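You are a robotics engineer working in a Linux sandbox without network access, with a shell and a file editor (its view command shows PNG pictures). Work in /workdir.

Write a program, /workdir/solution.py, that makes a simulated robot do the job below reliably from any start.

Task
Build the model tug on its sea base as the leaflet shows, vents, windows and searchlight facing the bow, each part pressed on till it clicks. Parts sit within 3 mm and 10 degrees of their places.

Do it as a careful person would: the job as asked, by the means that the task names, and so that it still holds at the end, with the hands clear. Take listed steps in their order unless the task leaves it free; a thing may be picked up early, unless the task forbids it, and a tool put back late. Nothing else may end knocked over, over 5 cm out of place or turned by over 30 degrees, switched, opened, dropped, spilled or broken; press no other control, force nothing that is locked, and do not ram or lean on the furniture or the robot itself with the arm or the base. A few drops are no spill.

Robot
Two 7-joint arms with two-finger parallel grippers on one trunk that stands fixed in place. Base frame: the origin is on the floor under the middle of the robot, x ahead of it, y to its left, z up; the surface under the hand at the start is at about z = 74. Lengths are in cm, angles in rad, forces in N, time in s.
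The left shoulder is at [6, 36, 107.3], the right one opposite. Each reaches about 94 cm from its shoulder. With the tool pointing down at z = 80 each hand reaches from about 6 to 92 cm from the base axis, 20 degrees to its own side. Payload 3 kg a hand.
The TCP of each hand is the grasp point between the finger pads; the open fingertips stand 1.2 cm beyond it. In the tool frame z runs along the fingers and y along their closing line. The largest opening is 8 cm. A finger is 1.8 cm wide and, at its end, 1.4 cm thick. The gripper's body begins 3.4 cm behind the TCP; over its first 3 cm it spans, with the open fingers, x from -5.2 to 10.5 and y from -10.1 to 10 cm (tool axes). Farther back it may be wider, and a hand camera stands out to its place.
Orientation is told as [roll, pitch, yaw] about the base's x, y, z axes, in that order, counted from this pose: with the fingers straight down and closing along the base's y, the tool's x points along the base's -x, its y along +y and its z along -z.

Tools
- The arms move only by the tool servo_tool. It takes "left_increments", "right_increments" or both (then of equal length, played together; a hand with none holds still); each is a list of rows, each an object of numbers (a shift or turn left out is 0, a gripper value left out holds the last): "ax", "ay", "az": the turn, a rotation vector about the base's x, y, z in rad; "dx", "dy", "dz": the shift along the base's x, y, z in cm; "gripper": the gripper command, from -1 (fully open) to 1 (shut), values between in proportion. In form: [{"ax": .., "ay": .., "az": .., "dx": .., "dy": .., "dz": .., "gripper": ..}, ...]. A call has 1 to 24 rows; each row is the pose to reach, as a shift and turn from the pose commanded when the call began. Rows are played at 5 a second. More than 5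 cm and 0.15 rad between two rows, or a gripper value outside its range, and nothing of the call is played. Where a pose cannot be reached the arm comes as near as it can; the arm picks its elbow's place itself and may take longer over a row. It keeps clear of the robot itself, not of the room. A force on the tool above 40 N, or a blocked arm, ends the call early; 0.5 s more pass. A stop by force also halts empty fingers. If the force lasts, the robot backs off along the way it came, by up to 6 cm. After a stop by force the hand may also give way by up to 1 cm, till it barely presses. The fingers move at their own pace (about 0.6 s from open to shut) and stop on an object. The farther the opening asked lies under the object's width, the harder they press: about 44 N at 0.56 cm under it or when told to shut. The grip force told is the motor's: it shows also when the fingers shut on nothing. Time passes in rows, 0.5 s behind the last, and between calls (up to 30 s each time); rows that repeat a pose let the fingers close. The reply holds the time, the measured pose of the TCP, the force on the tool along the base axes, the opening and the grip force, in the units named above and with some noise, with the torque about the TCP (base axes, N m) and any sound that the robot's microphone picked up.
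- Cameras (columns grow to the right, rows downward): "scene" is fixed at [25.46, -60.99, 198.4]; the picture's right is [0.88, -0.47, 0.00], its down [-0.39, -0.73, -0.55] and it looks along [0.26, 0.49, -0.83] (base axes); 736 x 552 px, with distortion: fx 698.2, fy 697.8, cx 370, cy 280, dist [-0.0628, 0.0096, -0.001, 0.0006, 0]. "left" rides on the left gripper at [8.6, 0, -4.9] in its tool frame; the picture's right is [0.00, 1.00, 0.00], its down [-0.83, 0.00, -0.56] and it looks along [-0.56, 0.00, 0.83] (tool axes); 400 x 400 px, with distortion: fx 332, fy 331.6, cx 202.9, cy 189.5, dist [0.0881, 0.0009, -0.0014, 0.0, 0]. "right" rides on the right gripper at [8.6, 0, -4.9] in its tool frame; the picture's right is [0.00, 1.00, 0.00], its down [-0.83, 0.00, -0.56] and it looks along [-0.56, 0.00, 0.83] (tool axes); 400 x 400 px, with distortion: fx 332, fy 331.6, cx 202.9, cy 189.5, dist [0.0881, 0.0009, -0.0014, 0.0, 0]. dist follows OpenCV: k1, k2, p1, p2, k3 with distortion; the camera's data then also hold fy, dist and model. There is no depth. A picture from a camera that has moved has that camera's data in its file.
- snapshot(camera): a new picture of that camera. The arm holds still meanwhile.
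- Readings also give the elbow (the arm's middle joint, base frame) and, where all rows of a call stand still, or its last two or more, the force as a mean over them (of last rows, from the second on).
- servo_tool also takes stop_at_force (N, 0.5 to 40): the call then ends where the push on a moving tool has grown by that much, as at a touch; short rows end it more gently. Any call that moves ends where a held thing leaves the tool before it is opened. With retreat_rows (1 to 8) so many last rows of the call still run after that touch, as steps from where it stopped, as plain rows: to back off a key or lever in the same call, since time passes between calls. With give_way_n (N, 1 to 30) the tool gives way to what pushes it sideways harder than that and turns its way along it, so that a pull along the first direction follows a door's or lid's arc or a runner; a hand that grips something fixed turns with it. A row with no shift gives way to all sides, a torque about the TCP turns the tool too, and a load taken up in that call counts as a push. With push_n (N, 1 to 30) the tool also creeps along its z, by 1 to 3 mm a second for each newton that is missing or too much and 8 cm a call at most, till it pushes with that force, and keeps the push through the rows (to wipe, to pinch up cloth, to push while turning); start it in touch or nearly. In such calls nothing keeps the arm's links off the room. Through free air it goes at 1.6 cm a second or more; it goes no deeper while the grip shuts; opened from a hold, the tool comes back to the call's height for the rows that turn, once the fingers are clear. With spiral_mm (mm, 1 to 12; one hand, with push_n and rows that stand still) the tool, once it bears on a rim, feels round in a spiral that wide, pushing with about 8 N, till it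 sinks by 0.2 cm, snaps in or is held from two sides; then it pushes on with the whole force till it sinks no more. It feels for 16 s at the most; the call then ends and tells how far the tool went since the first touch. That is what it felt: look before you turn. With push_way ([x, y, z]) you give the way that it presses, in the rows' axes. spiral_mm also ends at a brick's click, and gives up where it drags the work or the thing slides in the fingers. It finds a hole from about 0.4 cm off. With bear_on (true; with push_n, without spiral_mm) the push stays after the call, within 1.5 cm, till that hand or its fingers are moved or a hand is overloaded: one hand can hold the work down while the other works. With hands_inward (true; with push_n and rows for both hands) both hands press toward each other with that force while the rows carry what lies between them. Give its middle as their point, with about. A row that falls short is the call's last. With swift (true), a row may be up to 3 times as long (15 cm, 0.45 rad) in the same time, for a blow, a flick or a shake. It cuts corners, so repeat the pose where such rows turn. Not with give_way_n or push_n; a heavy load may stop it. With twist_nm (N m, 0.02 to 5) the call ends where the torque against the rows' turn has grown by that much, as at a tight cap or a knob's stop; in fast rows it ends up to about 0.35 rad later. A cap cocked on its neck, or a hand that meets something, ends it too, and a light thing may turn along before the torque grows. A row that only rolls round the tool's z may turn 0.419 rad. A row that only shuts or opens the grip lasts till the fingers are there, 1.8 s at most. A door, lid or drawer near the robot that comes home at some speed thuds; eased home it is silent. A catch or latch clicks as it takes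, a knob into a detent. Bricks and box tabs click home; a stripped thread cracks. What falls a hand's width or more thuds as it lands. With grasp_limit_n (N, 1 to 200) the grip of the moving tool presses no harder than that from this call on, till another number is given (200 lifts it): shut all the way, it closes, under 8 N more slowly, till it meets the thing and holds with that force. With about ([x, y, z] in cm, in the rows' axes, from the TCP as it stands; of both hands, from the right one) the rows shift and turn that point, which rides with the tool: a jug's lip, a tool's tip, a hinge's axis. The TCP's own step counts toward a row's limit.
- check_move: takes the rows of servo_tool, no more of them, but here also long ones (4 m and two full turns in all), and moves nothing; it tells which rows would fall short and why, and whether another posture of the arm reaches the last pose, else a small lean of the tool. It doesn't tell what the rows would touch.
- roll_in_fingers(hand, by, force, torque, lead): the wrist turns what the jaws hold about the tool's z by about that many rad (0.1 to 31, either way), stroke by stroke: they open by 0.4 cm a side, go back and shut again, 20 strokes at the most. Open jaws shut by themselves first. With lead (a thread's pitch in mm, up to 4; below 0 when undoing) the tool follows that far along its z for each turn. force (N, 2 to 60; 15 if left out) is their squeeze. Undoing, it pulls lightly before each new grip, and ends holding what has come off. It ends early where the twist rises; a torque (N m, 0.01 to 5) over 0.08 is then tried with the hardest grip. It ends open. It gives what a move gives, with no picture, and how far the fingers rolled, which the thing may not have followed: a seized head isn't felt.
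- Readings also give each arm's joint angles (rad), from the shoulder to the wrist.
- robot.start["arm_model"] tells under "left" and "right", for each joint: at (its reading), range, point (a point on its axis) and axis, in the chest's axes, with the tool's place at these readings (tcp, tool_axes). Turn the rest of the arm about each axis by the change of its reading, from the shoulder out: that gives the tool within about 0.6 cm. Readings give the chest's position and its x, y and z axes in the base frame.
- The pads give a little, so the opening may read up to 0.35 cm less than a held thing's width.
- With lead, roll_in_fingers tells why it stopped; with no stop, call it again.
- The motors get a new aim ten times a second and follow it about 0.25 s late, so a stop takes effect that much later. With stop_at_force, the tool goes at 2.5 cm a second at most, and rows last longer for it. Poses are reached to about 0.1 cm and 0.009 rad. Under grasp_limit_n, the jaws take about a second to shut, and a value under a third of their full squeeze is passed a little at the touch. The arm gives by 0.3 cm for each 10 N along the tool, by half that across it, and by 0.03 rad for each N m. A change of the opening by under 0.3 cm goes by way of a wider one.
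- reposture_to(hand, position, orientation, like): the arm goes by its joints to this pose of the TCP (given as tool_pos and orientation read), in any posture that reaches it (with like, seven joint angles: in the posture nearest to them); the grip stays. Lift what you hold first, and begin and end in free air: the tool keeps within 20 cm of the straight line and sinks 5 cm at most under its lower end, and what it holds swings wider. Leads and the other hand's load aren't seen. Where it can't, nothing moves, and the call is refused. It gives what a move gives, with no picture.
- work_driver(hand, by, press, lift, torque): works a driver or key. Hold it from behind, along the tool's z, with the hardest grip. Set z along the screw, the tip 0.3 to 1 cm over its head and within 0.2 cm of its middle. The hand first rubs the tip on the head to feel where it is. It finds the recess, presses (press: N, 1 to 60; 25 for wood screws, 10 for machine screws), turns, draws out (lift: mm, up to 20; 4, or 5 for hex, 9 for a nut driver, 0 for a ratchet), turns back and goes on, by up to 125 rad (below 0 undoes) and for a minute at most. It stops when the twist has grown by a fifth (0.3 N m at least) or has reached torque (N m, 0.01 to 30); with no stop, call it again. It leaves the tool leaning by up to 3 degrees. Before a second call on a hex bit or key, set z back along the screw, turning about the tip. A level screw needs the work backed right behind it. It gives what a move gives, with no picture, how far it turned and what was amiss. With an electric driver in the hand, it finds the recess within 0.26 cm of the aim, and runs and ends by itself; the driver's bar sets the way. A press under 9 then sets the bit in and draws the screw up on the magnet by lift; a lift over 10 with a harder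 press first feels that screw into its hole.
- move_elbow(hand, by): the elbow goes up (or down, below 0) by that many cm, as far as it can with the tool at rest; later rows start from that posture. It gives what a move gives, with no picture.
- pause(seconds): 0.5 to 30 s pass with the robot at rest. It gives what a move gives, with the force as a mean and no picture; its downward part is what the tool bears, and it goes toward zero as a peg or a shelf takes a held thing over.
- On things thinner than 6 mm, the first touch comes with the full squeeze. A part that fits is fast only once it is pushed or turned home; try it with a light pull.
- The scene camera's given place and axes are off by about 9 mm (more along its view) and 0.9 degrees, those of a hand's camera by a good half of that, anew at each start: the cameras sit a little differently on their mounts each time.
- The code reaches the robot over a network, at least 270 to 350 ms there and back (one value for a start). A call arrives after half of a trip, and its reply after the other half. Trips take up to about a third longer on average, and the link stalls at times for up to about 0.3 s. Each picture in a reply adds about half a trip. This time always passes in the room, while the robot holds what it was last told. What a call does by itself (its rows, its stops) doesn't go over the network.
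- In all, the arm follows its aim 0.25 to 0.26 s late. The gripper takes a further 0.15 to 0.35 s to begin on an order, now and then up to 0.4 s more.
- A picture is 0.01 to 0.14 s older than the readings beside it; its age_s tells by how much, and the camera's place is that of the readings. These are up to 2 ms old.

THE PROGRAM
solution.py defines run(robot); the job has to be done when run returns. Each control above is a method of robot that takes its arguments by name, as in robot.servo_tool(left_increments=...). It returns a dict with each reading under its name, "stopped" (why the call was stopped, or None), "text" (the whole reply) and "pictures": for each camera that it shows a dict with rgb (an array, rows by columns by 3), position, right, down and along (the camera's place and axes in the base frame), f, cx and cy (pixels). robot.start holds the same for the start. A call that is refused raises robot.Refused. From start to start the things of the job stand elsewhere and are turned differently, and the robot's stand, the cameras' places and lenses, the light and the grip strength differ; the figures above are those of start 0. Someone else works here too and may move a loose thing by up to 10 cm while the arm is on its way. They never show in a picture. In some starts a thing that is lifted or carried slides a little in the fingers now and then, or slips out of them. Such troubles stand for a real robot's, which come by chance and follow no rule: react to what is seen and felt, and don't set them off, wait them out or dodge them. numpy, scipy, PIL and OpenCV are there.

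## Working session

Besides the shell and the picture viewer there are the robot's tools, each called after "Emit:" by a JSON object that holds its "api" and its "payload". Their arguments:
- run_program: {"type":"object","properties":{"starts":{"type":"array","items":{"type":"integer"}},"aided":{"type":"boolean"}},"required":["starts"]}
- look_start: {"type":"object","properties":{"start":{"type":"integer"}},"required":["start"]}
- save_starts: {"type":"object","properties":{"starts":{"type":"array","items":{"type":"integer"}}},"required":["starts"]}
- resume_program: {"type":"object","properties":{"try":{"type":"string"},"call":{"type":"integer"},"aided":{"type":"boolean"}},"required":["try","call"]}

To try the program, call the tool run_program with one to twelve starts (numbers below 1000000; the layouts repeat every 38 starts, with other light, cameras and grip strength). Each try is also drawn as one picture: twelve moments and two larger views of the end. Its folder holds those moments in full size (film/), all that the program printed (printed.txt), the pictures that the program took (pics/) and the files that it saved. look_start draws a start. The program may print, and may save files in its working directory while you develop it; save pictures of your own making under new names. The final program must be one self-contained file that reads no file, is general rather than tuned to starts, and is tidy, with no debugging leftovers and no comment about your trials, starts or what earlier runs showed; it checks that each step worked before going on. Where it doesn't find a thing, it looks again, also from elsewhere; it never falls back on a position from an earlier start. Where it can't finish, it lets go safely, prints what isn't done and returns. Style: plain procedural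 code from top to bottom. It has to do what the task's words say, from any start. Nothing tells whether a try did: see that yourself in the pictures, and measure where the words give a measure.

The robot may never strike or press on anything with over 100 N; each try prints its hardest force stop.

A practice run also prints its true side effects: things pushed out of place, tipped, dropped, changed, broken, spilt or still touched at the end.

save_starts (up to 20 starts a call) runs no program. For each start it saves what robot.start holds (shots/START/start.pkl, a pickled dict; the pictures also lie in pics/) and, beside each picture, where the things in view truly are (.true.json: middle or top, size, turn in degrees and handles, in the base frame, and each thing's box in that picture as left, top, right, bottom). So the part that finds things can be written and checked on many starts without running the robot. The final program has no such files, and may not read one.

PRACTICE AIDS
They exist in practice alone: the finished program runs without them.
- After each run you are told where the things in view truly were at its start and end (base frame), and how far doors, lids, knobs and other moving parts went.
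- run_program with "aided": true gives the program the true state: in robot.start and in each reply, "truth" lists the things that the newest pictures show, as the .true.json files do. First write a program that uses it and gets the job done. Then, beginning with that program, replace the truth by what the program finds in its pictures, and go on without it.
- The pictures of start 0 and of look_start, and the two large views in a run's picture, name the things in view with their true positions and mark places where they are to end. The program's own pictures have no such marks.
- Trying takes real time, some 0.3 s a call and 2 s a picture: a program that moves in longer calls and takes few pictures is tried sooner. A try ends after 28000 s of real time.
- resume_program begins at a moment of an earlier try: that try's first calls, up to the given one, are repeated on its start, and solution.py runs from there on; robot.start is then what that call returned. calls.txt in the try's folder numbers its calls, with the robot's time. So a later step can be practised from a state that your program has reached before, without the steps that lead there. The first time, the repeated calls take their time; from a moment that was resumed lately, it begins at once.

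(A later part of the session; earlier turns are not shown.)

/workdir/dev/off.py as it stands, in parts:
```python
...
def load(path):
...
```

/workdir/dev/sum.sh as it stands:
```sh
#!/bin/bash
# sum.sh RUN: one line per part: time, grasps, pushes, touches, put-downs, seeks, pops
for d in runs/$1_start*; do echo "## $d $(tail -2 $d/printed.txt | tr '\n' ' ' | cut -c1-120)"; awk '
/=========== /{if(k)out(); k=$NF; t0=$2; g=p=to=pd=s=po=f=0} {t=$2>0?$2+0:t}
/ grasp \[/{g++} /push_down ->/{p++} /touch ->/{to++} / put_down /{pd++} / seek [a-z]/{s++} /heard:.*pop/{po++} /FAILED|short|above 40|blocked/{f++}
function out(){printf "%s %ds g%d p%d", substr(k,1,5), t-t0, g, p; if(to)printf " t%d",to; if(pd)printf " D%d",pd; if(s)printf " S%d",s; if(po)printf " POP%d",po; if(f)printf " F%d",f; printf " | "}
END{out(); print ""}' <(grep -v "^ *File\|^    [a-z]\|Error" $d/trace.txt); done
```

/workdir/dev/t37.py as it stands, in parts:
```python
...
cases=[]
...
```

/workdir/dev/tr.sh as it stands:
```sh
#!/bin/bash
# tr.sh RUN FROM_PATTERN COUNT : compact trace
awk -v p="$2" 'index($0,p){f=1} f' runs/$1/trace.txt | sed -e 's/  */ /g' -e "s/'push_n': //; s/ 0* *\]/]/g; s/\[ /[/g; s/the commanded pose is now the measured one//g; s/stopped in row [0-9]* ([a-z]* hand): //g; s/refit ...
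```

Emit:
{"api": "run_program", "payload": {"starts": [0,2,3,5,7,8,11,12,16,17,18], "aided": true}}

```text
start 0: the program ran to its end; ended at 2112 s after 687 calls; force stops 0; side effects: none; picture: runs/038_start0/film.png
truly, at the start (base frame, cm): model sea base middle [59.3, 6.7, 75.6], turned -13.0 degrees; model hull middle [82.4, 12.9, 76.0], turned -93.0 degrees; deckhouse middle [70.9, 30.2, 75.5], turned -115.0 degrees; wheelhouse middle [52.8, 26.0, 75.5], turned 103.0 degrees; wheelhouse roof middle [58.8, 38.4, 75.1], turned -99.0 degrees; cowl vent middle [83.3, -20.6, 75.9], turned 55.0 degrees; cowl vent middle [42.4, -17.0, 75.9], turned -164.0 degrees; model smokestack middle [88.4, -25.1, 76.9], turned -112.0 degrees; lifeboat middle [75.5, -17.0, 74.6], turned -104.0 degrees; model winch middle [66.3, -15.8, 75.0], turned 32.0 degrees; model mast middle [71.3, -10.1, 78.8], turned -147.0 degrees; model buoy middle [90.8, 40.2, 75.9], turned -47.0 degrees; pointer knob middle [61.2, -35.0, 75.0], turned -55.0 degrees; small green-based valve middle [69.1, -34.1, 77.5], turned -110.0 degrees; pointer knob middle [61.2, -41.6, 75.0], turned -115.0 degrees; small green-based valve middle [69.1, -40.5, 77.5], turned -60.0 degrees
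truly, at the end (base frame, cm): model sea base middle [59.2, 6.8, 75.6], turned -13.0 degrees; model hull middle [59.5, 7.9, 78.4], turned -13.0 degrees; deckhouse middle [59.5, 7.9, 81.0], turned -13.0 degrees; wheelhouse middle [64.4, 6.8, 83.2], turned -13.0 degrees; wheelhouse roof middle [64.4, 6.8, 85.4], turned -13.0 degrees; cowl vent middle [57.6, 9.4, 83.6], turned -9.0 degrees; cowl vent middle [57.1, 7.4, 83.6], turned -13.0 degrees; model smokestack middle [60.5, 7.7, 84.6], turned -13.0 degrees; lifeboat middle [54.5, 9.1, 82.3], turned -13.0 degrees; model winch middle [66.3, -15.8, 75.0], turned 32.0 degrees; model mast middle [45.8, -12.5, 74.6], turned -179.0 degrees; model buoy middle [91.6, 39.4, 75.9], turned -47.0 degrees; pointer knob middle [61.2, -35.0, 75.0], turned -55.0 degrees; red speaker capsule middle [53.8, 55.0, 74.8], turned -90.0 degrees; small green-based valve middle [69.1, -34.1, 77.5], turned -110.0 degrees; pointer knob middle [61.2, -41.6, 75.0], turned -115.0 degrees
CRASH
heard 9 snap 1 pop

start 2: the program ran to its end; ended at 1947 s after 666 calls; force stops 0; side effects: none; picture: runs/038_start2/film.png
truly, at the start (base frame, cm): model sea base middle [62.2, -2.0, 75.6], turned -90.0 degrees; model hull middle [76.3, 4.1, 76.0], turned -79.0 degrees; deckhouse middle [62.9, 26.2, 75.5], turned -101.0 degrees; wheelhouse middle [51.2, 28.4, 75.5], turned 118.0 degrees; wheelhouse roof middle [47.1, -7.0, 75.1], turned -138.0 degrees; cowl vent middle [68.3, -35.3, 75.9], turned 99.0 degrees; cowl vent middle [52.2, -13.1, 75.9], turned -91.0 degrees; model smokestack middle [77.8, -22.9, 76.9], turned 17.0 degrees; lifeboat middle [73.5, -35.5, 74.6], turned 173.0 degrees; model winch middle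 [75.8, -13.2, 75.0], turned -25.0 degrees; model mast middle [47.2, -36.8, 78.8], turned -73.0 degrees; model buoy middle [81.5, 27.8, 75.9], turned 0.0 degrees; small green-based valve middle [64.1, -44.1, 77.5], turned -110.0 degrees; black-based power valve middle [70.1, -44.1, 79.6], turned -125.0 degrees; red speaker capsule middle [48.8, 45.0, 74.8], turned -90.0 degrees; pointer knob middle [56.2, -45.0, 75.0], turned -55.0 degrees
truly, at the end (base frame, cm): model sea base middle [62.1, -2.0, 75.6], turned -90.0 degrees; model hull middle [63.3, -2.0, 78.4], turned -90.0 degrees; deckhouse middle [63.3, -2.0, 81.0], turned -90.0 degrees; wheelhouse middle [63.3, -7.0, 83.2], turned -90.0 degrees; wheelhouse roof middle [63.3, -7.0, 85.4], turned -90.0 degrees; cowl vent middle [62.3, 0.2, 83.6], turned -92.0 degrees; model smokestack middle [63.3, -3.0, 84.6], turned 0.0 degrees; lifeboat middle [63.3, 3.1, 82.3], turned 90.0 degrees; model winch middle [63.3, 7.8, 80.5], turned 90.0 degrees; model mast middle [63.3, -11.1, 84.3], turned 90.0 degrees; model buoy middle [57.8, -11.2, 78.3], turned 1.0 degrees; red speaker capsule middle [48.8, 45.0, 74.8], turned -90.0 degrees; radio module middle [48.5, 53.5, 74.6], turned -110.0 degrees; pointer knob middle [56.2, -45.0, 75.0], turned -55.0 degrees; pointer knob middle [56.2, -51.6, 75.0], turned -115.0 degrees; baffle ring middle [59.0, 46.0, 74.8], turned -90.0 degrees
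heard 12 snap 1 pop

start 3: the program ran to its end; ended at 1834 s after 669 calls; force stops 3, the hardest at 59 N; side effects: none; picture: runs/038_start3/film.png
truly, at the start (base frame, cm): model sea base middle [66.9, -9.1, 75.6], turned -87.0 degrees; model hull middle [80.1, -14.1, 76.0], turned -90.0 degrees; deckhouse middle [84.7, 21.4, 75.5], turned -45.0 degrees; wheelhouse middle [53.8, 24.2, 75.5], turned 48.0 degrees; wheelhouse roof middle [53.0, -12.5, 75.1], turned 105.0 degrees; cowl vent middle [50.4, -5.0, 75.9], turned 163.0 degrees; cowl vent middle [54.2, -18.8, 75.9], turned 87.0 degrees; model smokestack middle [50.8, -36.0, 76.9], turned -127.0 degrees; lifeboat middle [88.8, -39.1, 74.6], turned -172.0 degrees; model winch middle [69.1, -40.9, 75.0], turned -77.0 degrees; model mast middle [59.6, -42.4, 78.8], turned -38.0 degrees; model buoy middle [77.9, 7.1, 75.9], turned -93.0 degrees; baffle ring middle [64.0, 36.0, 74.8], turned -90.0 degrees; red speaker capsule middle [53.8, 35.0, 74.8], turned -90.0 degrees; small green-based valve middle [69.1, -54.1, 77.5], turned -110.0 degrees; pointer knob middle [61.2, -55.0, 75.0], turned -55.0 degrees
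truly, at the end (base frame, cm): model sea base middle [66.9, -9.1, 75.6], turned -87.0 degrees; model hull middle [51.8, -36.6, 76.0], turned -33.0 degrees; deckhouse middle [51.8, -36.6, 78.6], turned -34.0 degrees; wheelhouse middle [56.0, -39.4, 80.8], turned -34.0 degrees; wheelhouse roof middle [56.0, -39.4, 83.0], turned -33.0 degrees; cowl vent middle [50.5, -34.5, 81.2], turned -30.0 degrees; cowl vent middle [49.4, -36.3, 81.2], turned -40.0 degrees; model smokestack middle [52.6, -37.2, 82.1], turned 55.0 degrees; lifeboat middle [47.5, -33.8, 79.9], turned -33.0 degrees; model winch middle [67.4, 0.7, 77.4], turned -86.0 degrees; model mast middle [59.4, -41.6, 81.9], turned -34.0 degrees; model buoy middle [63.1, -18.5, 78.3], turned -88.0 degrees; red speaker capsule middle [53.8, 35.0, 74.8], turned -90.0 degrees; pointer knob middle [61.2, -55.0, 75.0], turned -55.0 degrees; small green-based valve middle [69.1, -54.1, 77.5], turned -110.0 degrees; bare headphone frame middle [70.1, 55.0, 75.3], turned -90.0 degrees
FAILED mast
FAILED winch
Not done: mast, winch
heard 10 snap 1 pop

start 5: the program ran to its end; ended at 1538 s after 494 calls; force stops 0; side effects: none; picture: runs/038_start5/film.png
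truly, at the start (base frame, cm): model sea base middle [55.3, 3.5, 75.6], turned 5.0 degrees; model hull middle [78.5, 4.1, 76.0], turned 98.0 degrees; deckhouse middle [81.2, 34.1, 75.5], turned -70.0 degrees; wheelhouse middle [55.1, 28.4, 75.5], turned 78.0 degrees; wheelhouse roof middle [67.4, 28.2, 75.1], turned 117.0 degrees; cowl vent middle [74.8, -24.9, 75.9], turned -32.0 degrees; cowl vent middle [66.3, -10.0, 75.9], turned -69.0 degrees; model smokestack middle [64.3, -16.8, 76.9], turned -9.0 degrees; lifeboat middle [66.6, 17.6, 74.6], turned 100.0 degrees; model winch middle [81.4, -21.3, 75.0], turned -145.0 degrees; model mast middle [86.3, -24.7, 78.8], turned 152.0 degrees; model buoy middle [73.9, 29.4, 75.9], turned 130.0 degrees; pointer knob middle [61.2, -35.0, 75.0], turned -55.0 degrees; small green-based valve middle [69.1, -34.1, 77.5], turned -110.0 degrees; pointer knob middle [61.2, -41.6, 75.0], turned -115.0 degrees; black-based power valve middle [75.1, -34.1, 79.6], turned -125.0 degrees
truly, at the end (base frame, cm): model sea base middle [55.3, 3.5, 75.6], turned 5.0 degrees; model hull middle [55.2, 4.7, 78.4], turned 5.0 degrees; deckhouse middle [55.2, 4.7, 81.0], turned 5.0 degrees; wheelhouse middle [60.2, 5.1, 83.2], turned 5.0 degrees; wheelhouse roof middle [60.2, 5.1, 85.4], turned 5.0 degrees; cowl vent middle [52.9, 5.5, 83.6], turned 7.0 degrees; cowl vent middle [53.1, 3.4, 83.6], turned 11.0 degrees; model smokestack middle [56.2, 4.8, 84.6], turned -176.0 degrees; lifeboat middle [50.1, 4.2, 82.3], turned 5.0 degrees; model winch middle [45.4, 3.7, 80.5], turned -175.0 degrees; model mast middle [64.2, 5.5, 84.3], turned -176.0 degrees; model buoy middle [64.9, 0.1, 78.3], turned -81.0 degrees; pointer knob middle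 [61.2, -41.6, 75.0], turned -115.0 degrees; pilot lens middle [61.2, -47.8, 75.1], turned 90.0 degrees; pointer knob middle [61.2, -35.0, 75.0], turned -55.0 degrees; small green-based valve middle [69.1, -46.9, 77.5], turned -85.0 degrees
heard 11 snap 0 pop

start 7: the program ran to its end; ended at 1368 s after 496 calls; force stops 0; side effects: none; picture: runs/038_start7/film.png
truly, at the start (base frame, cm): model sea base middle [49.8, -0.6, 75.6], turned 171.0 degrees; model hull middle [76.2, -6.2, 76.0], turned -91.0 degrees; deckhouse middle [67.6, 28.7, 75.5], turned -113.0 degrees; wheelhouse middle [51.6, 33.2, 75.5], turned 104.0 degrees; wheelhouse roof middle [55.8, 16.3, 75.1], turned 121.0 degrees; cowl vent middle [59.3, -30.9, 75.9], turned -155.0 degrees; cowl vent middle [82.1, -11.9, 75.9], turned 87.0 degrees; model smokestack middle [45.6, -22.5, 76.9], turned -76.0 degrees; lifeboat middle [52.7, -13.7, 74.6], turned 26.0 degrees; model winch middle [69.3, -24.4, 75.0], turned -143.0 degrees; model mast middle [55.5, -26.1, 78.8], turned 0.0 degrees; model buoy middle [80.4, 14.2, 75.9], turned -162.0 degrees; small green-based valve middle [64.1, -39.1, 77.5], turned -110.0 degrees; pointer knob middle [56.2, -40.0, 75.0], turned -55.0 degrees; black-based power valve middle [70.1, -39.1, 79.6], turned -125.0 degrees; small green-based valve middle [64.1, -45.5, 77.5], turned -60.0 degrees
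truly, at the end (base frame, cm): model sea base middle [49.8, -0.6, 75.6], turned 171.0 degrees; model hull middle [49.6, -1.8, 78.4], turned 171.0 degrees; deckhouse middle [49.6, -1.8, 81.0], turned 171.0 degrees; cowl vent middle [51.6, -3.2, 83.6], turned 170.0 degrees; cowl vent middle [51.9, -1.1, 83.6], turned 169.0 degrees; model smokestack middle [48.6, -1.6, 84.6], turned 170.0 degrees; lifeboat middle [54.6, -2.6, 82.3], turned 171.0 degrees; model winch middle [59.3, -3.4, 80.5], turned -9.0 degrees; model mast middle [40.6, -0.3, 84.3], turned -10.0 degrees; model buoy middle [41.4, 5.2, 78.3], turned 167.0 degrees; red speaker capsule middle [48.8, 50.0, 74.8], turned -90.0 degrees; pointer knob middle [56.2, -46.6, 75.0], turned -115.0 degrees; radio module middle [48.5, 58.5, 74.6], turned -110.0 degrees; pointer knob middle [56.2, -40.0, 75.0], turned -55.0 degrees; pilot lens middle [56.2, -52.8, 75.1], turned 90.0 degrees; baffle ring middle [59.0, 51.0, 74.8], turned -90.0 degrees
heard 11 snap 0 pop

start 8: the program ran to its end; ended at 2014 s after 689 calls; force stops 0; side effects: none; picture: runs/038_start8/film.png
truly, at the start (base frame, cm): model sea base middle [67.6, 5.9, 75.6], turned -90.0 degrees; model hull middle [81.9, 0.7, 76.0], turned -95.0 degrees; deckhouse middle [89.1, 31.5, 75.5], turned -143.0 degrees; wheelhouse middle [43.4, 16.7, 75.5], turned -35.0 degrees; wheelhouse roof middle [75.9, 28.8, 75.1], turned 10.0 degrees; cowl vent middle [76.6, -17.7, 75.9], turned 108.0 degrees; cowl vent middle [44.2, -2.3, 75.9], turned -92.0 degrees; model smokestack middle [71.2, -17.6, 76.9], turned 133.0 degrees; lifeboat middle [52.9, -5.3, 74.6], turned 141.0 degrees; model winch middle [85.4, -21.4, 75.0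], turned 117.0 degrees; model mast middle [54.1, -20.0, 78.8], turned 62.0 degrees; model buoy middle [83.8, 21.9, 75.9], turned -135.0 degrees; pointer knob middle [61.2, -40.0, 75.0], turned -55.0 degrees; small green-based valve middle [69.1, -39.1, 77.5], turned -110.0 degrees; black-based power valve middle [75.1, -39.1, 79.6], turned -125.0 degrees; baffle ring middle [64.0, 51.0, 74.8], turned -90.0 degrees
truly, at the end (base frame, cm): model sea base middle [67.5, 5.9, 75.6], turned -90.0 degrees; model hull middle [68.7, 5.9, 78.4], turned -90.0 degrees; deckhouse middle [68.7, 5.9, 81.0], turned -90.0 degrees; wheelhouse middle [68.7, 0.9, 83.2], turned -90.0 degrees; model mast middle [68.8, -3.2, 84.3], turned -89.0 degrees; model buoy middle [63.2, -3.3, 78.3], turned -90.0 degrees; red speaker capsule middle [53.8, 50.0, 74.8], turned -90.0 degrees; pointer knob middle [61.2, -46.6, 75.0], turned -115.0 degrees; pointer knob middle [61.2, -40.0, 75.0], turned -55.0 degrees; pilot lens middle [61.2, -52.8, 75.1], turned 90.0 degrees; baffle ring middle [64.0, 51.0, 74.8], turned -90.0 degrees; small green-based valve middle [69.1, -45.5, 77.5], turned -60.0 degrees; small green-based valve middle [69.1, -39.1, 77.5], turned -110.0 degrees
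heard 11 snap 0 pop

start 11: the program ran to its end; ended at 1385 s after 489 calls; force stops 0; side effects: none; picture: runs/038_start11/film.png
truly, at the start (base frame, cm): model sea base middle [62.2, 3.0, 75.6], turned -90.0 degrees; model hull middle [77.2, 3.5, 76.0], turned 92.0 degrees; deckhouse middle [72.7, 28.6, 75.5], turned -15.0 degrees; wheelhouse middle [47.2, 12.7, 75.5], turned -38.0 degrees; wheelhouse roof middle [49.6, 27.2, 75.1], turned 46.0 degrees; cowl vent middle [66.5, -33.2, 75.9], turned 147.0 degrees; cowl vent middle [48.6, 7.7, 75.9], turned 135.0 degrees; model smokestack middle [78.8, -13.3, 76.9], turned 119.0 degrees; lifeboat middle [49.5, -5.9, 74.6], turned -24.0 degrees; model winch middle [61.7, -18.3, 75.0], turned 103.0 degrees; model mast middle [57.4, -24.4, 78.8], turned 33.0 degrees; model buoy middle [56.6, 25.0, 75.9], turned -73.0 degrees; black-based power valve middle [70.1, -39.1, 79.6], turned -125.0 degrees; small green-based valve middle [64.1, -39.1, 77.5], turned -110.0 degrees; black-based power valve middle [76.5, -39.1, 79.6], turned -65.0 degrees; pointer knob middle [56.2, -40.0, 75.0], turned -55.0 degrees
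truly, at the end (base frame, cm): model sea base middle [62.2, 2.7, 75.6], turned -90.0 degrees; model hull middle [63.4, 2.7, 78.4], turned -91.0 degrees; deckhouse middle [63.4, 2.7, 81.0], turned -91.0 degrees; wheelhouse middle [63.3, -2.3, 83.2], turned -91.0 degrees; wheelhouse roof middle [63.3, -2.3, 85.4], turned -91.0 degrees; cowl vent middle [62.3, 4.9, 83.6], turned -90.0 degrees; model smokestack middle [49.4, 0.1, 75.2], turned -124.0 degrees; model mast middle [63.3, -6.4, 84.3], turned -91.0 degrees; model buoy middle [57.8, -6.5, 78.3], turned -90.0 degrees; red speaker capsule middle [48.8, 50.0, 74.8], turned -90.0 degrees; pointer knob middle [56.2, -46.6, 75.0], turned -115.0 degrees; radio module middle [48.5, 58.5, 74.6], turned -110.0 degrees; pointer knob middle [56.2, -40.0, 75.0], turned -55.0 degrees; pilot lens middle [56.2, -52.8, 75.1], turned 90.0 degrees; baffle ring middle [59.0, 51.0, 74.8], turned -90.0 degrees; small green-based valve middle [64.1, -45.5, 77.5], turned -60.0 degrees
FAILED smokestack
Not done: smokestack
heard 10 snap 0 pop

start 12: the program ran to its end; ended at 1382 s after 496 calls; force stops 0; side effects: none; picture: runs/038_start12/film.png
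truly, at the start (base frame, cm): model sea base middle [48.8, 3.2, 75.6], turned -7.0 degrees; model hull middle [76.2, 5.1, 76.0], turned -89.0 degrees; deckhouse middle [82.8, 37.5, 75.5], turned -169.0 degrees; wheelhouse middle [64.8, 44.5, 75.5], turned 144.0 degrees; wheelhouse roof middle [60.1, 32.2, 75.1], turned -2.0 degrees; cowl vent middle [69.2, -21.5, 75.9], turned -30.0 degrees; cowl vent middle [43.9, -27.4, 75.9], turned -52.0 degrees; model smokestack middle [59.5, -21.1, 76.9], turned -92.0 degrees; lifeboat middle [50.2, -23.6, 74.6], turned -102.0 degrees; model winch middle [69.8, 8.4, 75.0], turned 144.0 degrees; model mast middle [66.2, -11.0, 78.8], turned -88.0 degrees; model buoy middle [69.6, 34.0, 75.9], turned 113.0 degrees; black-based power valve middle [70.1, -34.1, 79.6], turned -125.0 degrees; small green-based valve middle [64.1, -34.1, 77.5], turned -110.0 degrees; black-based power valve middle [76.5, -34.1, 79.6], turned -65.0 degrees; pointer knob middle [56.2, -35.0, 75.0], turned -55.0 degrees
truly, at the end (base frame, cm): model sea base middle [48.7, 3.2, 75.6], turned -7.0 degrees; model hull middle [48.9, 4.4, 78.4], turned -6.0 degrees; deckhouse middle [48.9, 4.4, 81.0], turned -6.0 degrees; wheelhouse middle [53.8, 3.8, 83.2], turned -6.0 degrees; wheelhouse roof middle [53.8, 3.8, 85.4], turned -7.0 degrees; cowl vent middle [46.8, 5.6, 83.6], turned -8.0 degrees; cowl vent middle [46.6, 3.6, 83.6], turned -15.0 degrees; model smokestack middle [49.8, 4.2, 84.6], turned -8.0 degrees; lifeboat middle [43.8, 4.9, 82.3], turned -6.0 degrees; model winch middle [39.1, 5.4, 80.5], turned 174.0 degrees; model mast middle [57.9, 3.3, 84.3], turned 173.0 degrees; model buoy middle [57.4, -2.2, 78.3], turned 174.0 degrees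; red speaker capsule middle [48.8, 55.0, 74.8], turned -90.0 degrees; pointer knob middle [56.2, -41.6, 75.0], turned -115.0 degrees; pilot lens middle [56.2, -47.8, 75.1], turned 90.0 degrees; pointer knob middle [56.2, -35.0, 75.0], turned -55.0 degrees
heard 12 snap 1 pop

start 16: the program ran to its end; ended at 2101 s after 698 calls; force stops 0; side effects: wj tug buoy is still touched; picture: runs/038_start16/film.png
truly, at the start (base frame, cm): model sea base middle [62.3, 7.4, 75.6], turned -84.0 degrees; model hull middle [78.5, 7.7, 76.0], turned -87.0 degrees; deckhouse middle [78.2, 39.2, 75.5], turned 119.0 degrees; wheelhouse middle [77.7, 25.1, 75.5], turned -42.0 degrees; wheelhouse roof middle [56.7, 33.8, 75.1], turned 104.0 degrees; cowl vent middle [66.2, -18.8, 75.9], turned 155.0 degrees; cowl vent middle [68.6, -27.2, 75.9], turned -130.0 degrees; model smokestack middle [44.0, -13.0, 76.9], turned 71.0 degrees; lifeboat middle [54.8, -21.2, 74.6], turned -54.0 degrees; model winch middle [48.6, 11.7, 75.0], turned 64.0 degrees; model mast middle [58.8, -14.6, 78.8], turned 20.0 degrees; model buoy middle [68.2, 33.9, 75.9], turned -142.0 degrees; red speaker capsule middle [48.8, 55.0, 74.8], turned -90.0 degrees; baffle ring middle [59.0, 56.0, 74.8], turned -90.0 degrees; small green-based valve middle [64.1, -34.1, 77.5], turned -110.0 degrees; black-based power valve middle [70.1, -34.1, 79.6], turned -125.0 degrees
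truly, at the end (base frame, cm): model sea base middle [62.3, 7.4, 75.6], turned -84.0 degrees; model hull middle [63.5, 7.6, 78.3], turned -85.0 degrees; deckhouse middle [63.5, 7.6, 81.0], turned -85.0 degrees; cowl vent middle [62.3, 9.6, 83.6], turned -88.0 degrees; model smokestack middle [63.6, 6.6, 84.5], turned 94.0 degrees; model winch middle [62.6, 17.3, 80.5], turned 95.0 degrees; model buoy middle [48.5, -13.3, 75.9], turned 29.0 degrees; pointer knob middle [56.2, -35.0, 75.0], turned -55.0 degrees; drilled wooden block middle [70.6, -40.5, 75.2], turned -90.0 degrees; red speaker capsule middle [48.8, 55.0, 74.8], turned -90.0 degrees; radio module middle [48.5, 63.5, 74.6], turned -110.0 degrees; baffle ring middle [59.0, 56.0, 74.8], turned -90.0 degrees
CRASH
heard 10 snap 1 pop

start 17: the program ran to its end; ended at 2103 s after 728 calls; force stops 0; side effects: none; picture: runs/038_start17/film.png
truly, at the start (base frame, cm): model sea base middle [52.5, 8.2, 75.6], turned 19.0 degrees; model hull middle [80.1, 12.3, 76.0], turned 107.0 degrees; deckhouse middle [76.5, 34.7, 75.5], turned -85.0 degrees; wheelhouse middle [66.2, 32.8, 75.5], turned 154.0 degrees; wheelhouse roof middle [87.1, 37.9, 75.1], turned -144.0 degrees; cowl vent middle [71.6, -14.2, 75.9], turned 109.0 degrees; cowl vent middle [48.1, -12.5, 75.9], turned -117.0 degrees; model smokestack middle [80.3, -15.7, 76.9], turned 45.0 degrees; lifeboat middle [79.2, -9.1, 74.6], turned 6.0 degrees; model winch middle [52.9, -24.3, 75.0], turned 166.0 degrees; model mast middle [59.6, -11.2, 78.8], turned -24.0 degrees; model buoy middle [62.0, 25.5, 75.9], turned -179.0 degrees; pointer knob middle [61.2, -35.0, 75.0], turned -55.0 degrees; small green-based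 valve middle [69.1, -34.1, 77.5], turned -110.0 degrees; black-based power valve middle [75.1, -34.1, 79.6], turned -125.0 degrees; pointer knob middle [61.2, -41.6, 75.0], turned -115.0 degrees
truly, at the end (base frame, cm): model sea base middle [52.4, 8.2, 75.6], turned 19.0 degrees; model hull middle [52.0, 9.3, 78.4], turned 19.0 degrees; deckhouse middle [52.0, 9.3, 81.0], turned 19.0 degrees; wheelhouse middle [56.8, 10.9, 83.2], turned 19.0 degrees; wheelhouse roof middle [56.8, 10.9, 85.4], turned 19.0 degrees; cowl vent middle [49.6, 9.6, 83.6], turned 19.0 degrees; cowl vent middle [50.3, 7.6, 83.6], turned 19.0 degrees; model smokestack middle [53.0, 9.6, 84.6], turned -70.0 degrees; lifeboat middle [47.2, 7.6, 82.3], turned 19.0 degrees; model winch middle [42.8, 6.1, 80.5], turned -160.0 degrees; model mast middle [60.7, 12.2, 84.3], turned 18.0 degrees; model buoy middle [80.5, 0.0, 74.9], turned -111.0 degrees
CRASH
heard 10 snap 0 pop

start 18: the program ran to its end; ended at 2103 s after 711 calls; force stops 0; side effects: none; picture: runs/038_start18/film.png
truly, at the start (base frame, cm): model sea base middle [51.8, 12.7, 75.6], turned 79.0 degrees; model hull middle [77.6, 13.4, 76.0], turned -84.0 degrees; deckhouse middle [77.2, 41.8, 75.5], turned 114.0 degrees; wheelhouse middle [67.0, 37.3, 75.5], turned -121.0 degrees; wheelhouse roof middle [67.8, 20.9, 75.1], turned -127.0 degrees; cowl vent middle [64.0, -15.8, 75.9], turned -107.0 degrees; cowl vent middle [74.7, -19.8, 75.9], turned -155.0 degrees; model smokestack middle [67.3, 9.0, 76.9], turned -48.0 degrees; lifeboat middle [71.9, -4.6, 74.6], turned 151.0 degrees; model winch middle [64.7, -10.7, 75.0], turned 121.0 degrees; model mast middle [49.6, -14.2, 78.8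], turned -142.0 degrees; model buoy middle [72.0, 29.8, 75.9], turned 168.0 degrees; small green-based valve middle [64.1, -29.1, 77.5], turned -110.0 degrees; black-based power valve middle [70.1, -29.1, 79.6], turned -125.0 degrees; pointer knob middle [56.2, -30.0, 75.0], turned -55.0 degrees; small green-based valve middle [64.1, -35.5, 77.5], turned -60.0 degrees
truly, at the end (base frame, cm): model sea base middle [51.8, 12.7, 75.6], turned 79.0 degrees; model hull middle [50.6, 12.9, 78.4], turned 79.0 degrees; deckhouse middle [50.6, 12.9, 81.0], turned 79.0 degrees; wheelhouse middle [51.5, 17.8, 83.2], turned 80.0 degrees; wheelhouse roof middle [51.5, 17.8, 85.4], turned 79.0 degrees; cowl vent middle [51.2, 10.6, 83.6], turned 80.0 degrees; cowl vent middle [49.1, 11.0, 83.6], turned 78.0 degrees; model smokestack middle [50.8, 13.9, 84.6], turned -11.0 degrees; lifeboat middle [49.6, 7.9, 82.3], turned -101.0 degrees; model winch middle [64.7, -10.7, 75.0], turned 121.0 degrees; model mast middle [62.6, 22.8, 76.3], turned 95.0 degrees; model buoy middle [72.0, 29.8, 75.9], turned 168.0 degrees; pilot lens middle [56.2, -42.8, 75.1], turned 90.0 degrees; pointer knob middle [56.2, -36.6, 75.0], turned -115.0 degrees; pointer knob middle [56.2, -30.0, 75.0], turned -55.0 degrees; small green-based valve middle [64.1, -41.9, 77.5], turned -85.0 degrees
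CRASH
heard 8 snap 0 pop
```

```bash
cd /workdir; dev/sum.sh 038 | sed -e 's/ g1 p1 |/ |/g' | cut -c1-420; grep -c "DEV SLIP" runs/038_start*/trace.txt | tr '\n' ' '
```

```text
## runs/038_start0 CRASH heard 9 snap 1 pop 
hull 66s | deckh 60s | vent 56s | vent 53s | lifeb 44s | smoke 396s g4 p2 D2 S3 F2 | wheel 1032s g4 p4 t2 D2 S4 POP1 F2 | roof 59s g1 p1 t1 | mast 159s g3 p1 D1 S2 | 
## runs/038_start11 Not done: smokestack heard 10 snap 0 pop 
hull 141s g2 p2 D1 | deckh 52s | vent 43s | vent 106s g3 p2 D1 F1 | lifeb 60s g1 p1 F1 | smoke 491s g1 p0 S1 F2 | wheel 62s | roof 55s g1 p1 t1 | mast 49s | winch 45s | buoy 82s | 
## runs/038_start12 heard 12 snap 1 pop 
hull 213s g2 p1 S1 F2 | deckh 69s g1 p3 t1 | vent 118s g2 p1 S1 F1 | vent 42s | lifeb 93s g1 p4 t3 POP1 | smoke 112s g1 p2 | wheel 98s g1 p6 t1 | roof 138s g2 p1 t1 S1 F2 | mast 66s g1 p2 | winch 43s | buoy 195s g2 p2 D1 S1 F2 | 
## runs/038_start16 CRASH heard 10 snap 1 pop 
hull 410s g4 p2 S3 F2 | deckh 102s g2 p2 D1 | vent 326s g3 p2 D1 S2 F2 | vent 40s | lifeb 42s | smoke 169s g1 p4 F1 | wheel 43s | roof 404s g4 p2 t1 D1 S2 F3 | mast 45s | winch 42s | buoy 294s g3 p0 D2 S2 POP1 F3 | 
## runs/038_start17 CRASH heard 10 snap 0 pop 
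hull 220s g2 p1 S1 F2 | deckh 49s | vent 472s g4 p6 D2 S4 F2 | vent 233s g3 p3 D1 S2 F2 | lifeb 36s | smoke 281s g3 p2 D1 S2 F2 | wheel 48s | roof 123s g2 p2 t1 D1 F2 | mast 316s g4 p2 D2 S3 F1 | winch 39s | buoy -2000s g1 p0 S1 F2 | 
## runs/038_start18 CRASH heard 8 snap 0 pop 
hull 118s g2 p2 D1 | deckh 217s g3 p1 S2 F3 | vent 50s | vent 49s | lifeb 431s g5 p2 D3 S4 F10 | smoke 313s g4 p2 D1 S2 F5 | wheel 55s g1 p2 | roof 55s g1 p1 t1 | mast 629s g7 p2 S3 F9 | 
## runs/038_start2 heard 12 snap 1 pop 
hull 178s g2 p1 S1 | deckh 94s g1 p3 t2 POP1 F1 | vent 46s | vent 94s g3 p2 D1 | lifeb 76s g2 p2 D1 | smoke 557s g5 p2 D3 S4 F6 | wheel 99s g2 p2 D1 | roof 50s g1 p1 t1 | mast 44s | winch 98s g2 p2 D1 | buoy 411s g4 p3 D2 S3 F2 | 
## runs/038_start3 Not done: mast, winch heard 10 snap 1 pop 
hull 44s | deckh 56s | vent 68s g1 p3 | vent 43s | lifeb 122s g2 p1 S1 F2 | smoke 92s | wheel 47s | roof 60s g1 p1 t1 | mast 341s g1 p0 D1 S1 POP1 F12 | winch 203s g4 p4 t1 S1 F5 | winch 418s g0 p0 S1 | buoy 140s g2 p2 D1 | 
## runs/038_start5 heard 11 snap 0 pop 
hull 606s g5 p2 S5 F1 | deckh 53s | vent 45s | vent 69s g1 p5 | lifeb 44s | smoke 123s g1 p3 | wheel 118s g2 p1 S1 F2 | roof 59s g1 p1 t1 | mast 45s | winch 36s | buoy 146s g2 p2 D1 | 
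## runs/038_start7 heard 11 snap 0 pop 
hull 52s | deckh 56s | vent 65s g1 p3 | vent 408s g4 p3 D3 S4 F2 | lifeb 51s | smoke 90s | wheel 179s g1 p1 t1 S1 F2 | roof 121s g2 p1 t1 S1 F2 | mast 41s | winch 38s | buoy 76s | 
## runs/038_start8 heard 11 snap 0 pop 
hull 83s g1 p2 | deckh 59s | vent 363s g4 p3 D2 S3 F2 | vent 51s | lifeb 47s | smoke 523s g6 p3 D3 S5 F5 | wheel 58s g1 p3 | roof 415s g4 p2 t1 D2 S3 F3 | mast 47s | winch 103s g2 p4 D1 | buoy 68s | 
runs/038_start0/trace.txt:2 runs/038_start11/trace.txt:3 runs/038_start12/trace.txt:4 runs/038_start16/trace.txt:4 runs/038_start17/trace.txt:6 runs/038_start18/trace.txt:3 runs/038_start2/trace.txt:3 runs/038_start3/trace.txt:2 runs/038_start5/trace.txt:1 runs/038_start7/trace.txt:3 runs/038_start8/trace.txt:2 
```

```bash
cd /workdir && dev/tr.sh 038_start3 "== mast" 24 210
```

```text
272 721 fit_part =========== mast
272 721 grasp [59.64 -42.44 74.] y141.8 t0.0 right cost 1.8 w0.50 [59.64 -42.44 81.4] y52 l[0. 0.]
276 730 recheck True #65 share 0.63 cert 0.6 [59.65 -42.44 74.] y142.4 t0.0 | err [0.05 -0.04 0.05] y0.4 tilt 0
280 739 held #66 share 0.92 w0.47 [-0.05 -0.05 7.32] | err [0.12 -0.08 -0.06] y1.7 tilt 0
282 743 DEV SLIP mast [59.63 -42.4 84.41] y52 l[0. -0.] on base [32.8 -9.36 10.41] w 0.43
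282 743 move short right [59.62 -42.42 84.32] y53 l[0. -0.] at [59.63 -42.4 84.41] y52 l[0. -0.] q [-0.27 0.36 0.14 2.26 -0.1 0.53 -0.97]
282 743 press_on to [68.64 -18.04 86.72] y3 l[0. -0.]
285 752 > servo r {} [68.82, -18.04, 89.79] F [-2.5, -1.0, 17.9] w 0.43 ['heard: snap, pop']
285 752 move short right [68.64 -18.04 88.72] y3 l[0. -0.] at [68.82 -18.04 89.79] y3 l[0. -0.] q [0.12 0.53 0.18 1.81 -0.12 0.81 0.3]
285 752 travel FAILED right [68.64 -18.04 88.72] y3 l[0. -0.] at [68.82 -18.04 89.79] y3 l[0. -0.]
285 752 press_on False
285 752 press_on to [68.64 -18.04 86.72] y3 l[0. -0.]
286 754 move short right [68.82 -18.04 96.79] y3 l[0. -0.] at [68.69 -18.16 95.68] y3 l[-0. -0.] q [0.11 0.43 0.19 1.78 -0.1 0.94 0.29]
288 758 move short right [68.64 -18.04 88.72] y3 l[0. -0.] at [68.89 -18.1 89.78] y4 l[0. -0.] q [0.12 0.53 0.18 1.8 -0.12 0.81 0.28]
288 758 travel FAILED right [68.64 -18.04 88.72] y3 l[0. -0.] at [68.89 -18.1 89.78] y4 l[0. -0.]
288 758 press_on False
288 758 put_down mast
288 758 best_release cost 0.0 lean 0 fall 0.0 lands 0
288 758 plan_rest [48.4 -14.8 74.] y60.0 t0.0
289 763 move short right [68.89 -18.1 96.78] y4 l[0. -0.] at [68.69 -17.97 95.65] y4 l[0. 0.] q [0.11 0.44 0.19 1.77 -0.1 0.94 0.27]
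291 768 > servo r {} [48.61, -14.67, 87.35] F [-0.1, -0.6, -0.6] w 0.43 the force on the tool passed its limit at 40 N (the readings are from after the stop);  ['the force on the tool passed its limit at 40 N (
291 768 move short right [48.38 -14.73 83.32] y-30 l[0. -0.] at [48.61 -14.67 87.35] y-30 l[1. -1.] q [0.23 0.15 0.23 2.49 -0.06 0.5 1.04]
291 768 travel FAILED right [48.38 -14.73 83.32] y-30 l[0. -0.] at [48.61 -14.67 87.35] y-30 l[1. -1.]
293 774 > servo r {} [59.99, -42.52, 87.34] F [-0.7, -0.1, 3.4] w 0.44 the force on the tool passed its limit at 59 N (the readings are from after the stop);  ['the force on the tool passed its limit at 59 N (t
```

```bash
cd /workdir && dev/tr.sh 038_start11 "== smoke" 26 170
```

```text
224 592 fit_part =========== smokestack
224 592 grasp [78.9 -13.24 74.] y-0.4 t0.0 right cost 1.7 w2.25 [78.9 -13.24 79.1] y-0 l[0. -0.]
228 622 recheck True #58 share 0.88 cert 0.54 [78.91 -13.21 74.] y-0.4 t0.0 | err [0.11 0.09 0.02] y-29.4 tilt 0
232 630 held #59 share 0.96 w2.14 [-0.06 0.07 5.07] | err [0.17 0.02 0.01] y-29.4 tilt 0
233 633 plan_showing [65.94 0.17 90.53] y0 l[72. 0.] / [65.99 10.32 88.58] y-90 l[-56. -0.]
239 650 socket_yaw #60 29.2
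241 657 press_on to [63.5 1.68 86.67] y61 l[0. 0.]
244 665 DEV SLIP smokestack [64.82 0.77 94.49] y26 l[40. 0.] on base [1.99 2.56 20.49] w 0.0
244 665 move short right [63.5 1.68 94.49] y61 l[0. 0.] at [64.82 0.77 94.49] y26 l[40. 0.] q [1.08 0.63 -0.76 1.78 1.37 1.04 -0.84]
244 665 travel FAILED right [63.5 1.68 88.67] y61 l[0. 0.] at [64.82 0.77 94.49] y26 l[40. 0.]
244 665 press_on False
244 665 plan_showing [65.94 0.17 90.53] y0 l[72. 0.] / [65.99 10.32 88.58] y-90 l[-56. -0.]
244 665 plan_showing [53.94 -25.07 89.04] y0 l[89. 0.] / [53.99 -13.92 93.] y-90 l[-56. -0.]
244 665 plan_showing [65.94 -10.01 93.79] y0 l[80. 0.] / [65.99 0.87 94.76] y-90 l[-56. -0.]
246 674 seek smokestack
264 728 search smokestack 0.10[65. 2. 85.]t180 0.09[65. 2. 85.]t180 0.09[65. 2. 85.]t180
271 766 search smokestack 0.07[67. 2. 83.]t91 0.06[66. 1. 83.]t91 0.05[63. 1. 83.]t91
278 788 search smokestack 0.37[66. 2. 82.]t25 0.37[66. 2. 82.]t25 0.36[66. 2. 82.]t25
285 813 search smokestack 0.07[65. 2. 82.]t0 0.06[66. 1. 83.]t91 0.06[64. 2. 82.]t0
313 872 search smokestack 0.39[66. 2. 82.]t26 0.38[66. 2. 82.]t25 0.38[66. 2. 82.]t26
322 909 search smokestack 0.17[64. 3. 82.]t7 0.16[64. 3. 82.]t7 0.15[64. 3. 82.]t7
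346 981 search smokestack 0.20[64. 3. 82.]t0 0.20[64. 3. 82.]t0 0.19[64. 4. 82.]t0
353 1019 search smokestack 0.15[64. 4. 82.]t0 0.12[64. 4. 82.]t0 0.12[64. 4. 82.]t0
381 1083 search smokestack 0.09[66. 2. 82.]t5 0.08[66. 2. 82.]t0 0.08[66. 2. 82.]t5
381 1083 seek None 
381 1083 fit_part False
```

```bash
cd /workdir && cat dev/t36.py; sed -i 's/if len(w)>4 and w\[2\]==.search./if len(w)>4 and w[2]=="search"/' dev/t37.py; OPENBLAS_NUM_THREADS=1 python3 dev/t37.py 038 && python3 - <<'EOF'
import pickle
C=pickle.load(open('/workdir/dev/cases.pkl','rb'))
for i,c in enumerate(C):
    if 'start11' in c['path']: print(i,c['kind'],c['tag'],c['ns'][0],len(c['ns']),c['truth'] and (c['truth']['centre'],c['truth']['tilt']),c['old'][:22],round(c['dist']))
EOF
```

```text
# t36 run first last name : crops round a named true thing in the views of a call range
exec(open('/workdir/dev/off.py').read())
ims=[]
for a in sys.argv[1:]:
    run,c0,c1,kind,most=a.split(':')
    log,T=load(f'runs/{run}/log.pkl'); k=0
    for n,v in enumerate(log):
        if int(c0)<=v['call']<=int(c1) and k<int(most):
            ts=[t for t in v['truth'] or [] if KIND.get(t['name'])==kind]
            if not ts: continue
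            t=max(ts,key=lambda t:t['tilt']); c=np.array(t['centre'],float); px=project(v,c)
            if not inside(v,px): continue
            d=np.linalg.norm(camera_of(v)[:3,3]-c); w=int(min(199,332*(MODELS[kind]['radius']+2)/d))
            im=cv2.resize(overlay(v,[],w,c),(240,240)); cv2.putText(im,f"{run[9:]} #{n} {d:.0f}",(2,12),0,0.45,(255,0,255),1); ims.append(im); k+=1
    print(run,t)
while len(ims)%6: ims.append(ims[0]*0)
cv2.imwrite('view/a.png',np.vstack([np.hstack(ims[i:i+6]) for i in range(0,len(ims),6)])[...,::-1])
206 206
30 smokestack look_down_on 61 6 ([64.7, 2.7, 84.8], 26) 0.10[65. 2. 85.]t180 24
31 smokestack look_round 67 3 ([64.7, 2.7, 84.8], 26) 0.07[67. 2. 83.]t91 20
32 smokestack look_round 70 3 ([64.7, 2.7, 84.8], 26) 0.37[66. 2. 82.]t25 27
33 smokestack look_round 73 3 ([64.7, 2.7, 84.8], 26) 0.07[65. 2. 82.]t0 22
34 smokestack survey 76 12 ([64.7, 2.7, 84.8], 26) 0.39[66. 2. 82.]t26 43
35 smokestack look_round 88 3 ([64.7, 2.7, 84.8], 26) 0.17[64. 3. 82.]t7 23
36 smokestack look_down_on 91 6 ([64.7, 2.7, 84.8], 26) 0.20[64. 3. 82.]t0 27
37 smokestack look_round 97 3 ([64.7, 2.7, 84.8], 26) 0.15[64. 4. 82.]t0 23
38 smokestack survey 100 12 ([64.7, 2.7, 84.8], 26) 0.09[66. 2. 82.]t5 36
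```

```bash
cd /workdir && OPENBLAS_NUM_THREADS=1 python3 dev/t36.py 038_start11:286:322:smokestack:6 && dev/tr.sh 038_start11 "== wheelh" 9 150
```

```text
038_start11 {'name': 'model smokestack', 'centre': [64.7, 2.7, 84.8], 'size': [2.4, 2.4, 5.8], 'yaw': 165.0, 'tilt': 26, 'foot_top_z': [81.4, 88.1]}
381 1083 fit_part =========== wheelhouse
381 1083 grasp [47.23 12.64 74.] y-37.7 t0.0 left cost 0.2 w3.35 [47.23 12.64 76.] y-38 l[-0. -0.]
387 1113 recheck True #112 share 0.49 cert 0.61 [47.28 12.68 74.] y-38.4 t0.0 | err [0.09 -0.03 0.06] y-0.4 tilt 0
391 1122 held #113 share 0.94 w3.37 [-0.04 0.12 2.] | err [0.16 0.03 -0.] y-0.3 tilt 0
392 1125 press_on to [63.33 -2.2 83.6] y-90 l[0. -0.]
396 1132 held #114 share [0.49, 0.19, 0.18] w3.36 [-0.04 0.1 2.07] | err [0.12 -0.09 -0.] y-0.2 tilt 0
396 1132 boat True #[114] share 0.49 [62.27 2.63 74.] y-90.6 t0.0 | err [0.03 -0.05 0.05] y-0.6 tilt 0
399 1142 > servo l {3} [63.34, -2.44, 83.65] F [0.0, -0.7, 3.3] w 3.34 ['heard: snap']
399 1142 push_down 3 z83.65 [63.34 -2.44] F[0.0, -0.7, 3.3] open -1
```

View /workdir/view/a.png

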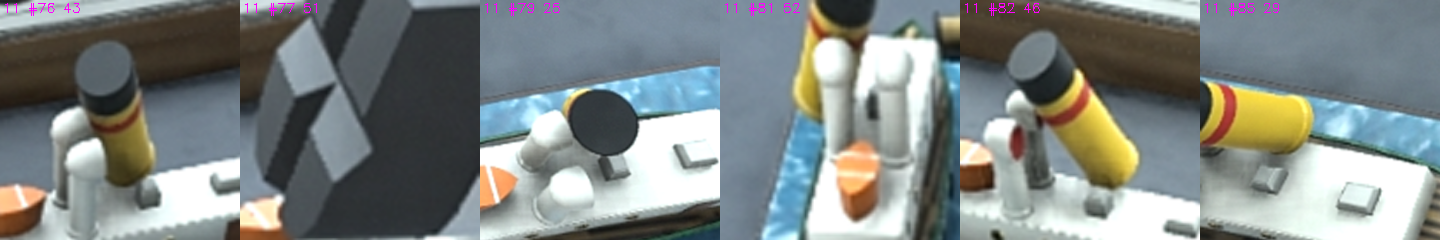

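```bash
cd /workdir && cat > dev/ts.sh <<'EOF'
#!/bin/bash
# ts.sh RUN PATTERN COUNT WIDTH : trace without the routine lines
dev/tr.sh $1 "$2" 2000 400 | grep -v "plan_showing\|best_release\|push_down\|plan_rest \[\| held #\| boat True\|travel FAILED\|press_on to\|heard: snap'\]\|socket_yaw #[0-9]* -\?[0-9]" | sed -e 's/ q \[.*//; s/ \(t0.0\|l\[-\?0\. -\?0\.\]\)//g; s/\([0-9]\.[0-9]\)[0-9]/\1/g; s/^[0-9]* //; s/the force on the tool //g' | cut -c1-${4:-130} | head -${3:-30}
EOF
chmod +x dev/ts.sh; dev/ts.sh 038_start18 "== mast" 44
```

```text
1474 fit_part =========== mast
1474 grasp [49.6 -14.2 74.] y38.4 right cost 2.0 w0.5 [49.6 -14.2 81.4] y128
1493 recheck True #134 share 0.5 cert 0.4 [49.5 -14.2 74.] y37.8 | err [-0.0 -0.0 0.0] y-0.2 tilt 0
1514 DEV SLIP mast [52.2 21.7 88.7] y169 on base [9.0 1.2 14.7] w 0.0
1514 move short right [52.2 21.7 88.7] y169 at [52.2 21.7 88.7] y169
1514 press_on False
1518 seek mast
1561 search mast 0.2[58. 23. 78.]t109 0.2[58. 23. 77.]t103 0.2[58. 23. 76.]t82
1594 search mast 0.1[58. 23. 77.]t96 0.1[58. 23. 77.]t96 0.1[59. 26. 75.]t82
1620 search mast 0.1[58. 23. 77.]t106 0.1[58. 23. 77.]t101 0.1[58. 23. 77.]t90
1644 search mast 0.1[60. 26. 75.]t82 0.1[60. 26. 75.]t82 0.1[59. 26. 75.]t82
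1704 search mast 0.2[58. 23. 78.]t107 0.1[59. 23. 77.]t103 0.1[58. 23. 77.]t91
1735 search mast 0.1[59. 26. 75.]t82 0.1[59. 24. 77.]t93 0.1[59. 23. 77.]t93
1806 search mast 0.4[58. 23. 78.]t110 0.3[58. 23. 78.]t109 0.3[58. 23. 78.]t106
1834 search mast 0.3[58. 23. 78.]t107 0.1[58. 23. 78.]t102 0.1[58. 24. 77.]t98
1834 seek [58.0 23.0 77.9] y51.3 t107.2 | err [0.0 -0.1 0.2] y1.3 tilt 110
1834 grasp [58.0 23.0 77.9] y51.3 t107.2 left cost 5.9 w0.6 [62.1 20.5 76.8] y-31 l[26. 43.]
1852 grasp False w7.9
1852 grasp [58.0 23.0 77.9] y51.3 t107.2 left cost 7.9 w0.6 [62.1 20.5 76.8] y-31 l[26. 43.]
1852 grasp False w7.9
1852 grasp [58.0 23.0 77.9] y51.3 t107.2 left cost 9.9 w0.6 [62.1 20.5 76.8] y-31 l[26. 43.]
1852 grasp False w7.9
1852 plan_drag left [60.3 21.6 79.5] y-161 way [0. 7. 0.]
1875 > servo l {'stop_at_force': 2} [60.3, 21.6, 79.8] F [0.0, 0.0, 0.0] w 0.0 changed by as much as was asked; the commanded pose
1875 move short left [60.3 21.6 79.8] y-161 at [60.3 21.6 79.8] y-161
1885 seek mast
1942 search mast 0.4[58. 23. 78.]t105 0.4[58. 23. 78.]t105 0.3[58. 23. 78.]t105
1967 search mast 0.3[58. 23. 78.]t105 0.3[58. 23. 78.]t105 0.1[58. 23. 78.]t99
1967 seek [57.9 22.8 77.6] y-7.7 t105.1 | err [0.0 0. 0.0] y-88.7 tilt 105
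1967 grasp [57.9 22.8 77.6] y-7.7 t105.1 left cost 4.6 w0.6 [62.6 22.0 76.7] y-9 l[7. 49.]
1991 grasp False w7.9
1991 grasp [57.9 22.8 77.6] y-7.7 t105.1 left cost 6.6 w0.6 [62.6 22.0 76.7] y-9 l[7. 49.]
1991 grasp False w7.9
1991 grasp [57.9 22.8 77.6] y-7.7 t105.1 left cost 8.6 w0.6 [62.6 22.0 76.7] y-9 l[7. 49.]
1991 grasp False w7.9
1991 plan_drag left [60.5 22.3 79.1] y-161 way [0. 4. 0.]
2033 seek mast
2088 search mast 0.4[58. 22. 78.]t105 0.4[58. 22. 78.]t105 0.4[58. 22. 78.]t105
2103 Traceback (most recent call last):
File "solution.py", line 1958, in run
try: _run(_Robot(robot))
~~~~^^^^^^^^^^^^^^^
File "solution.py", line 1817, in run
build()
```

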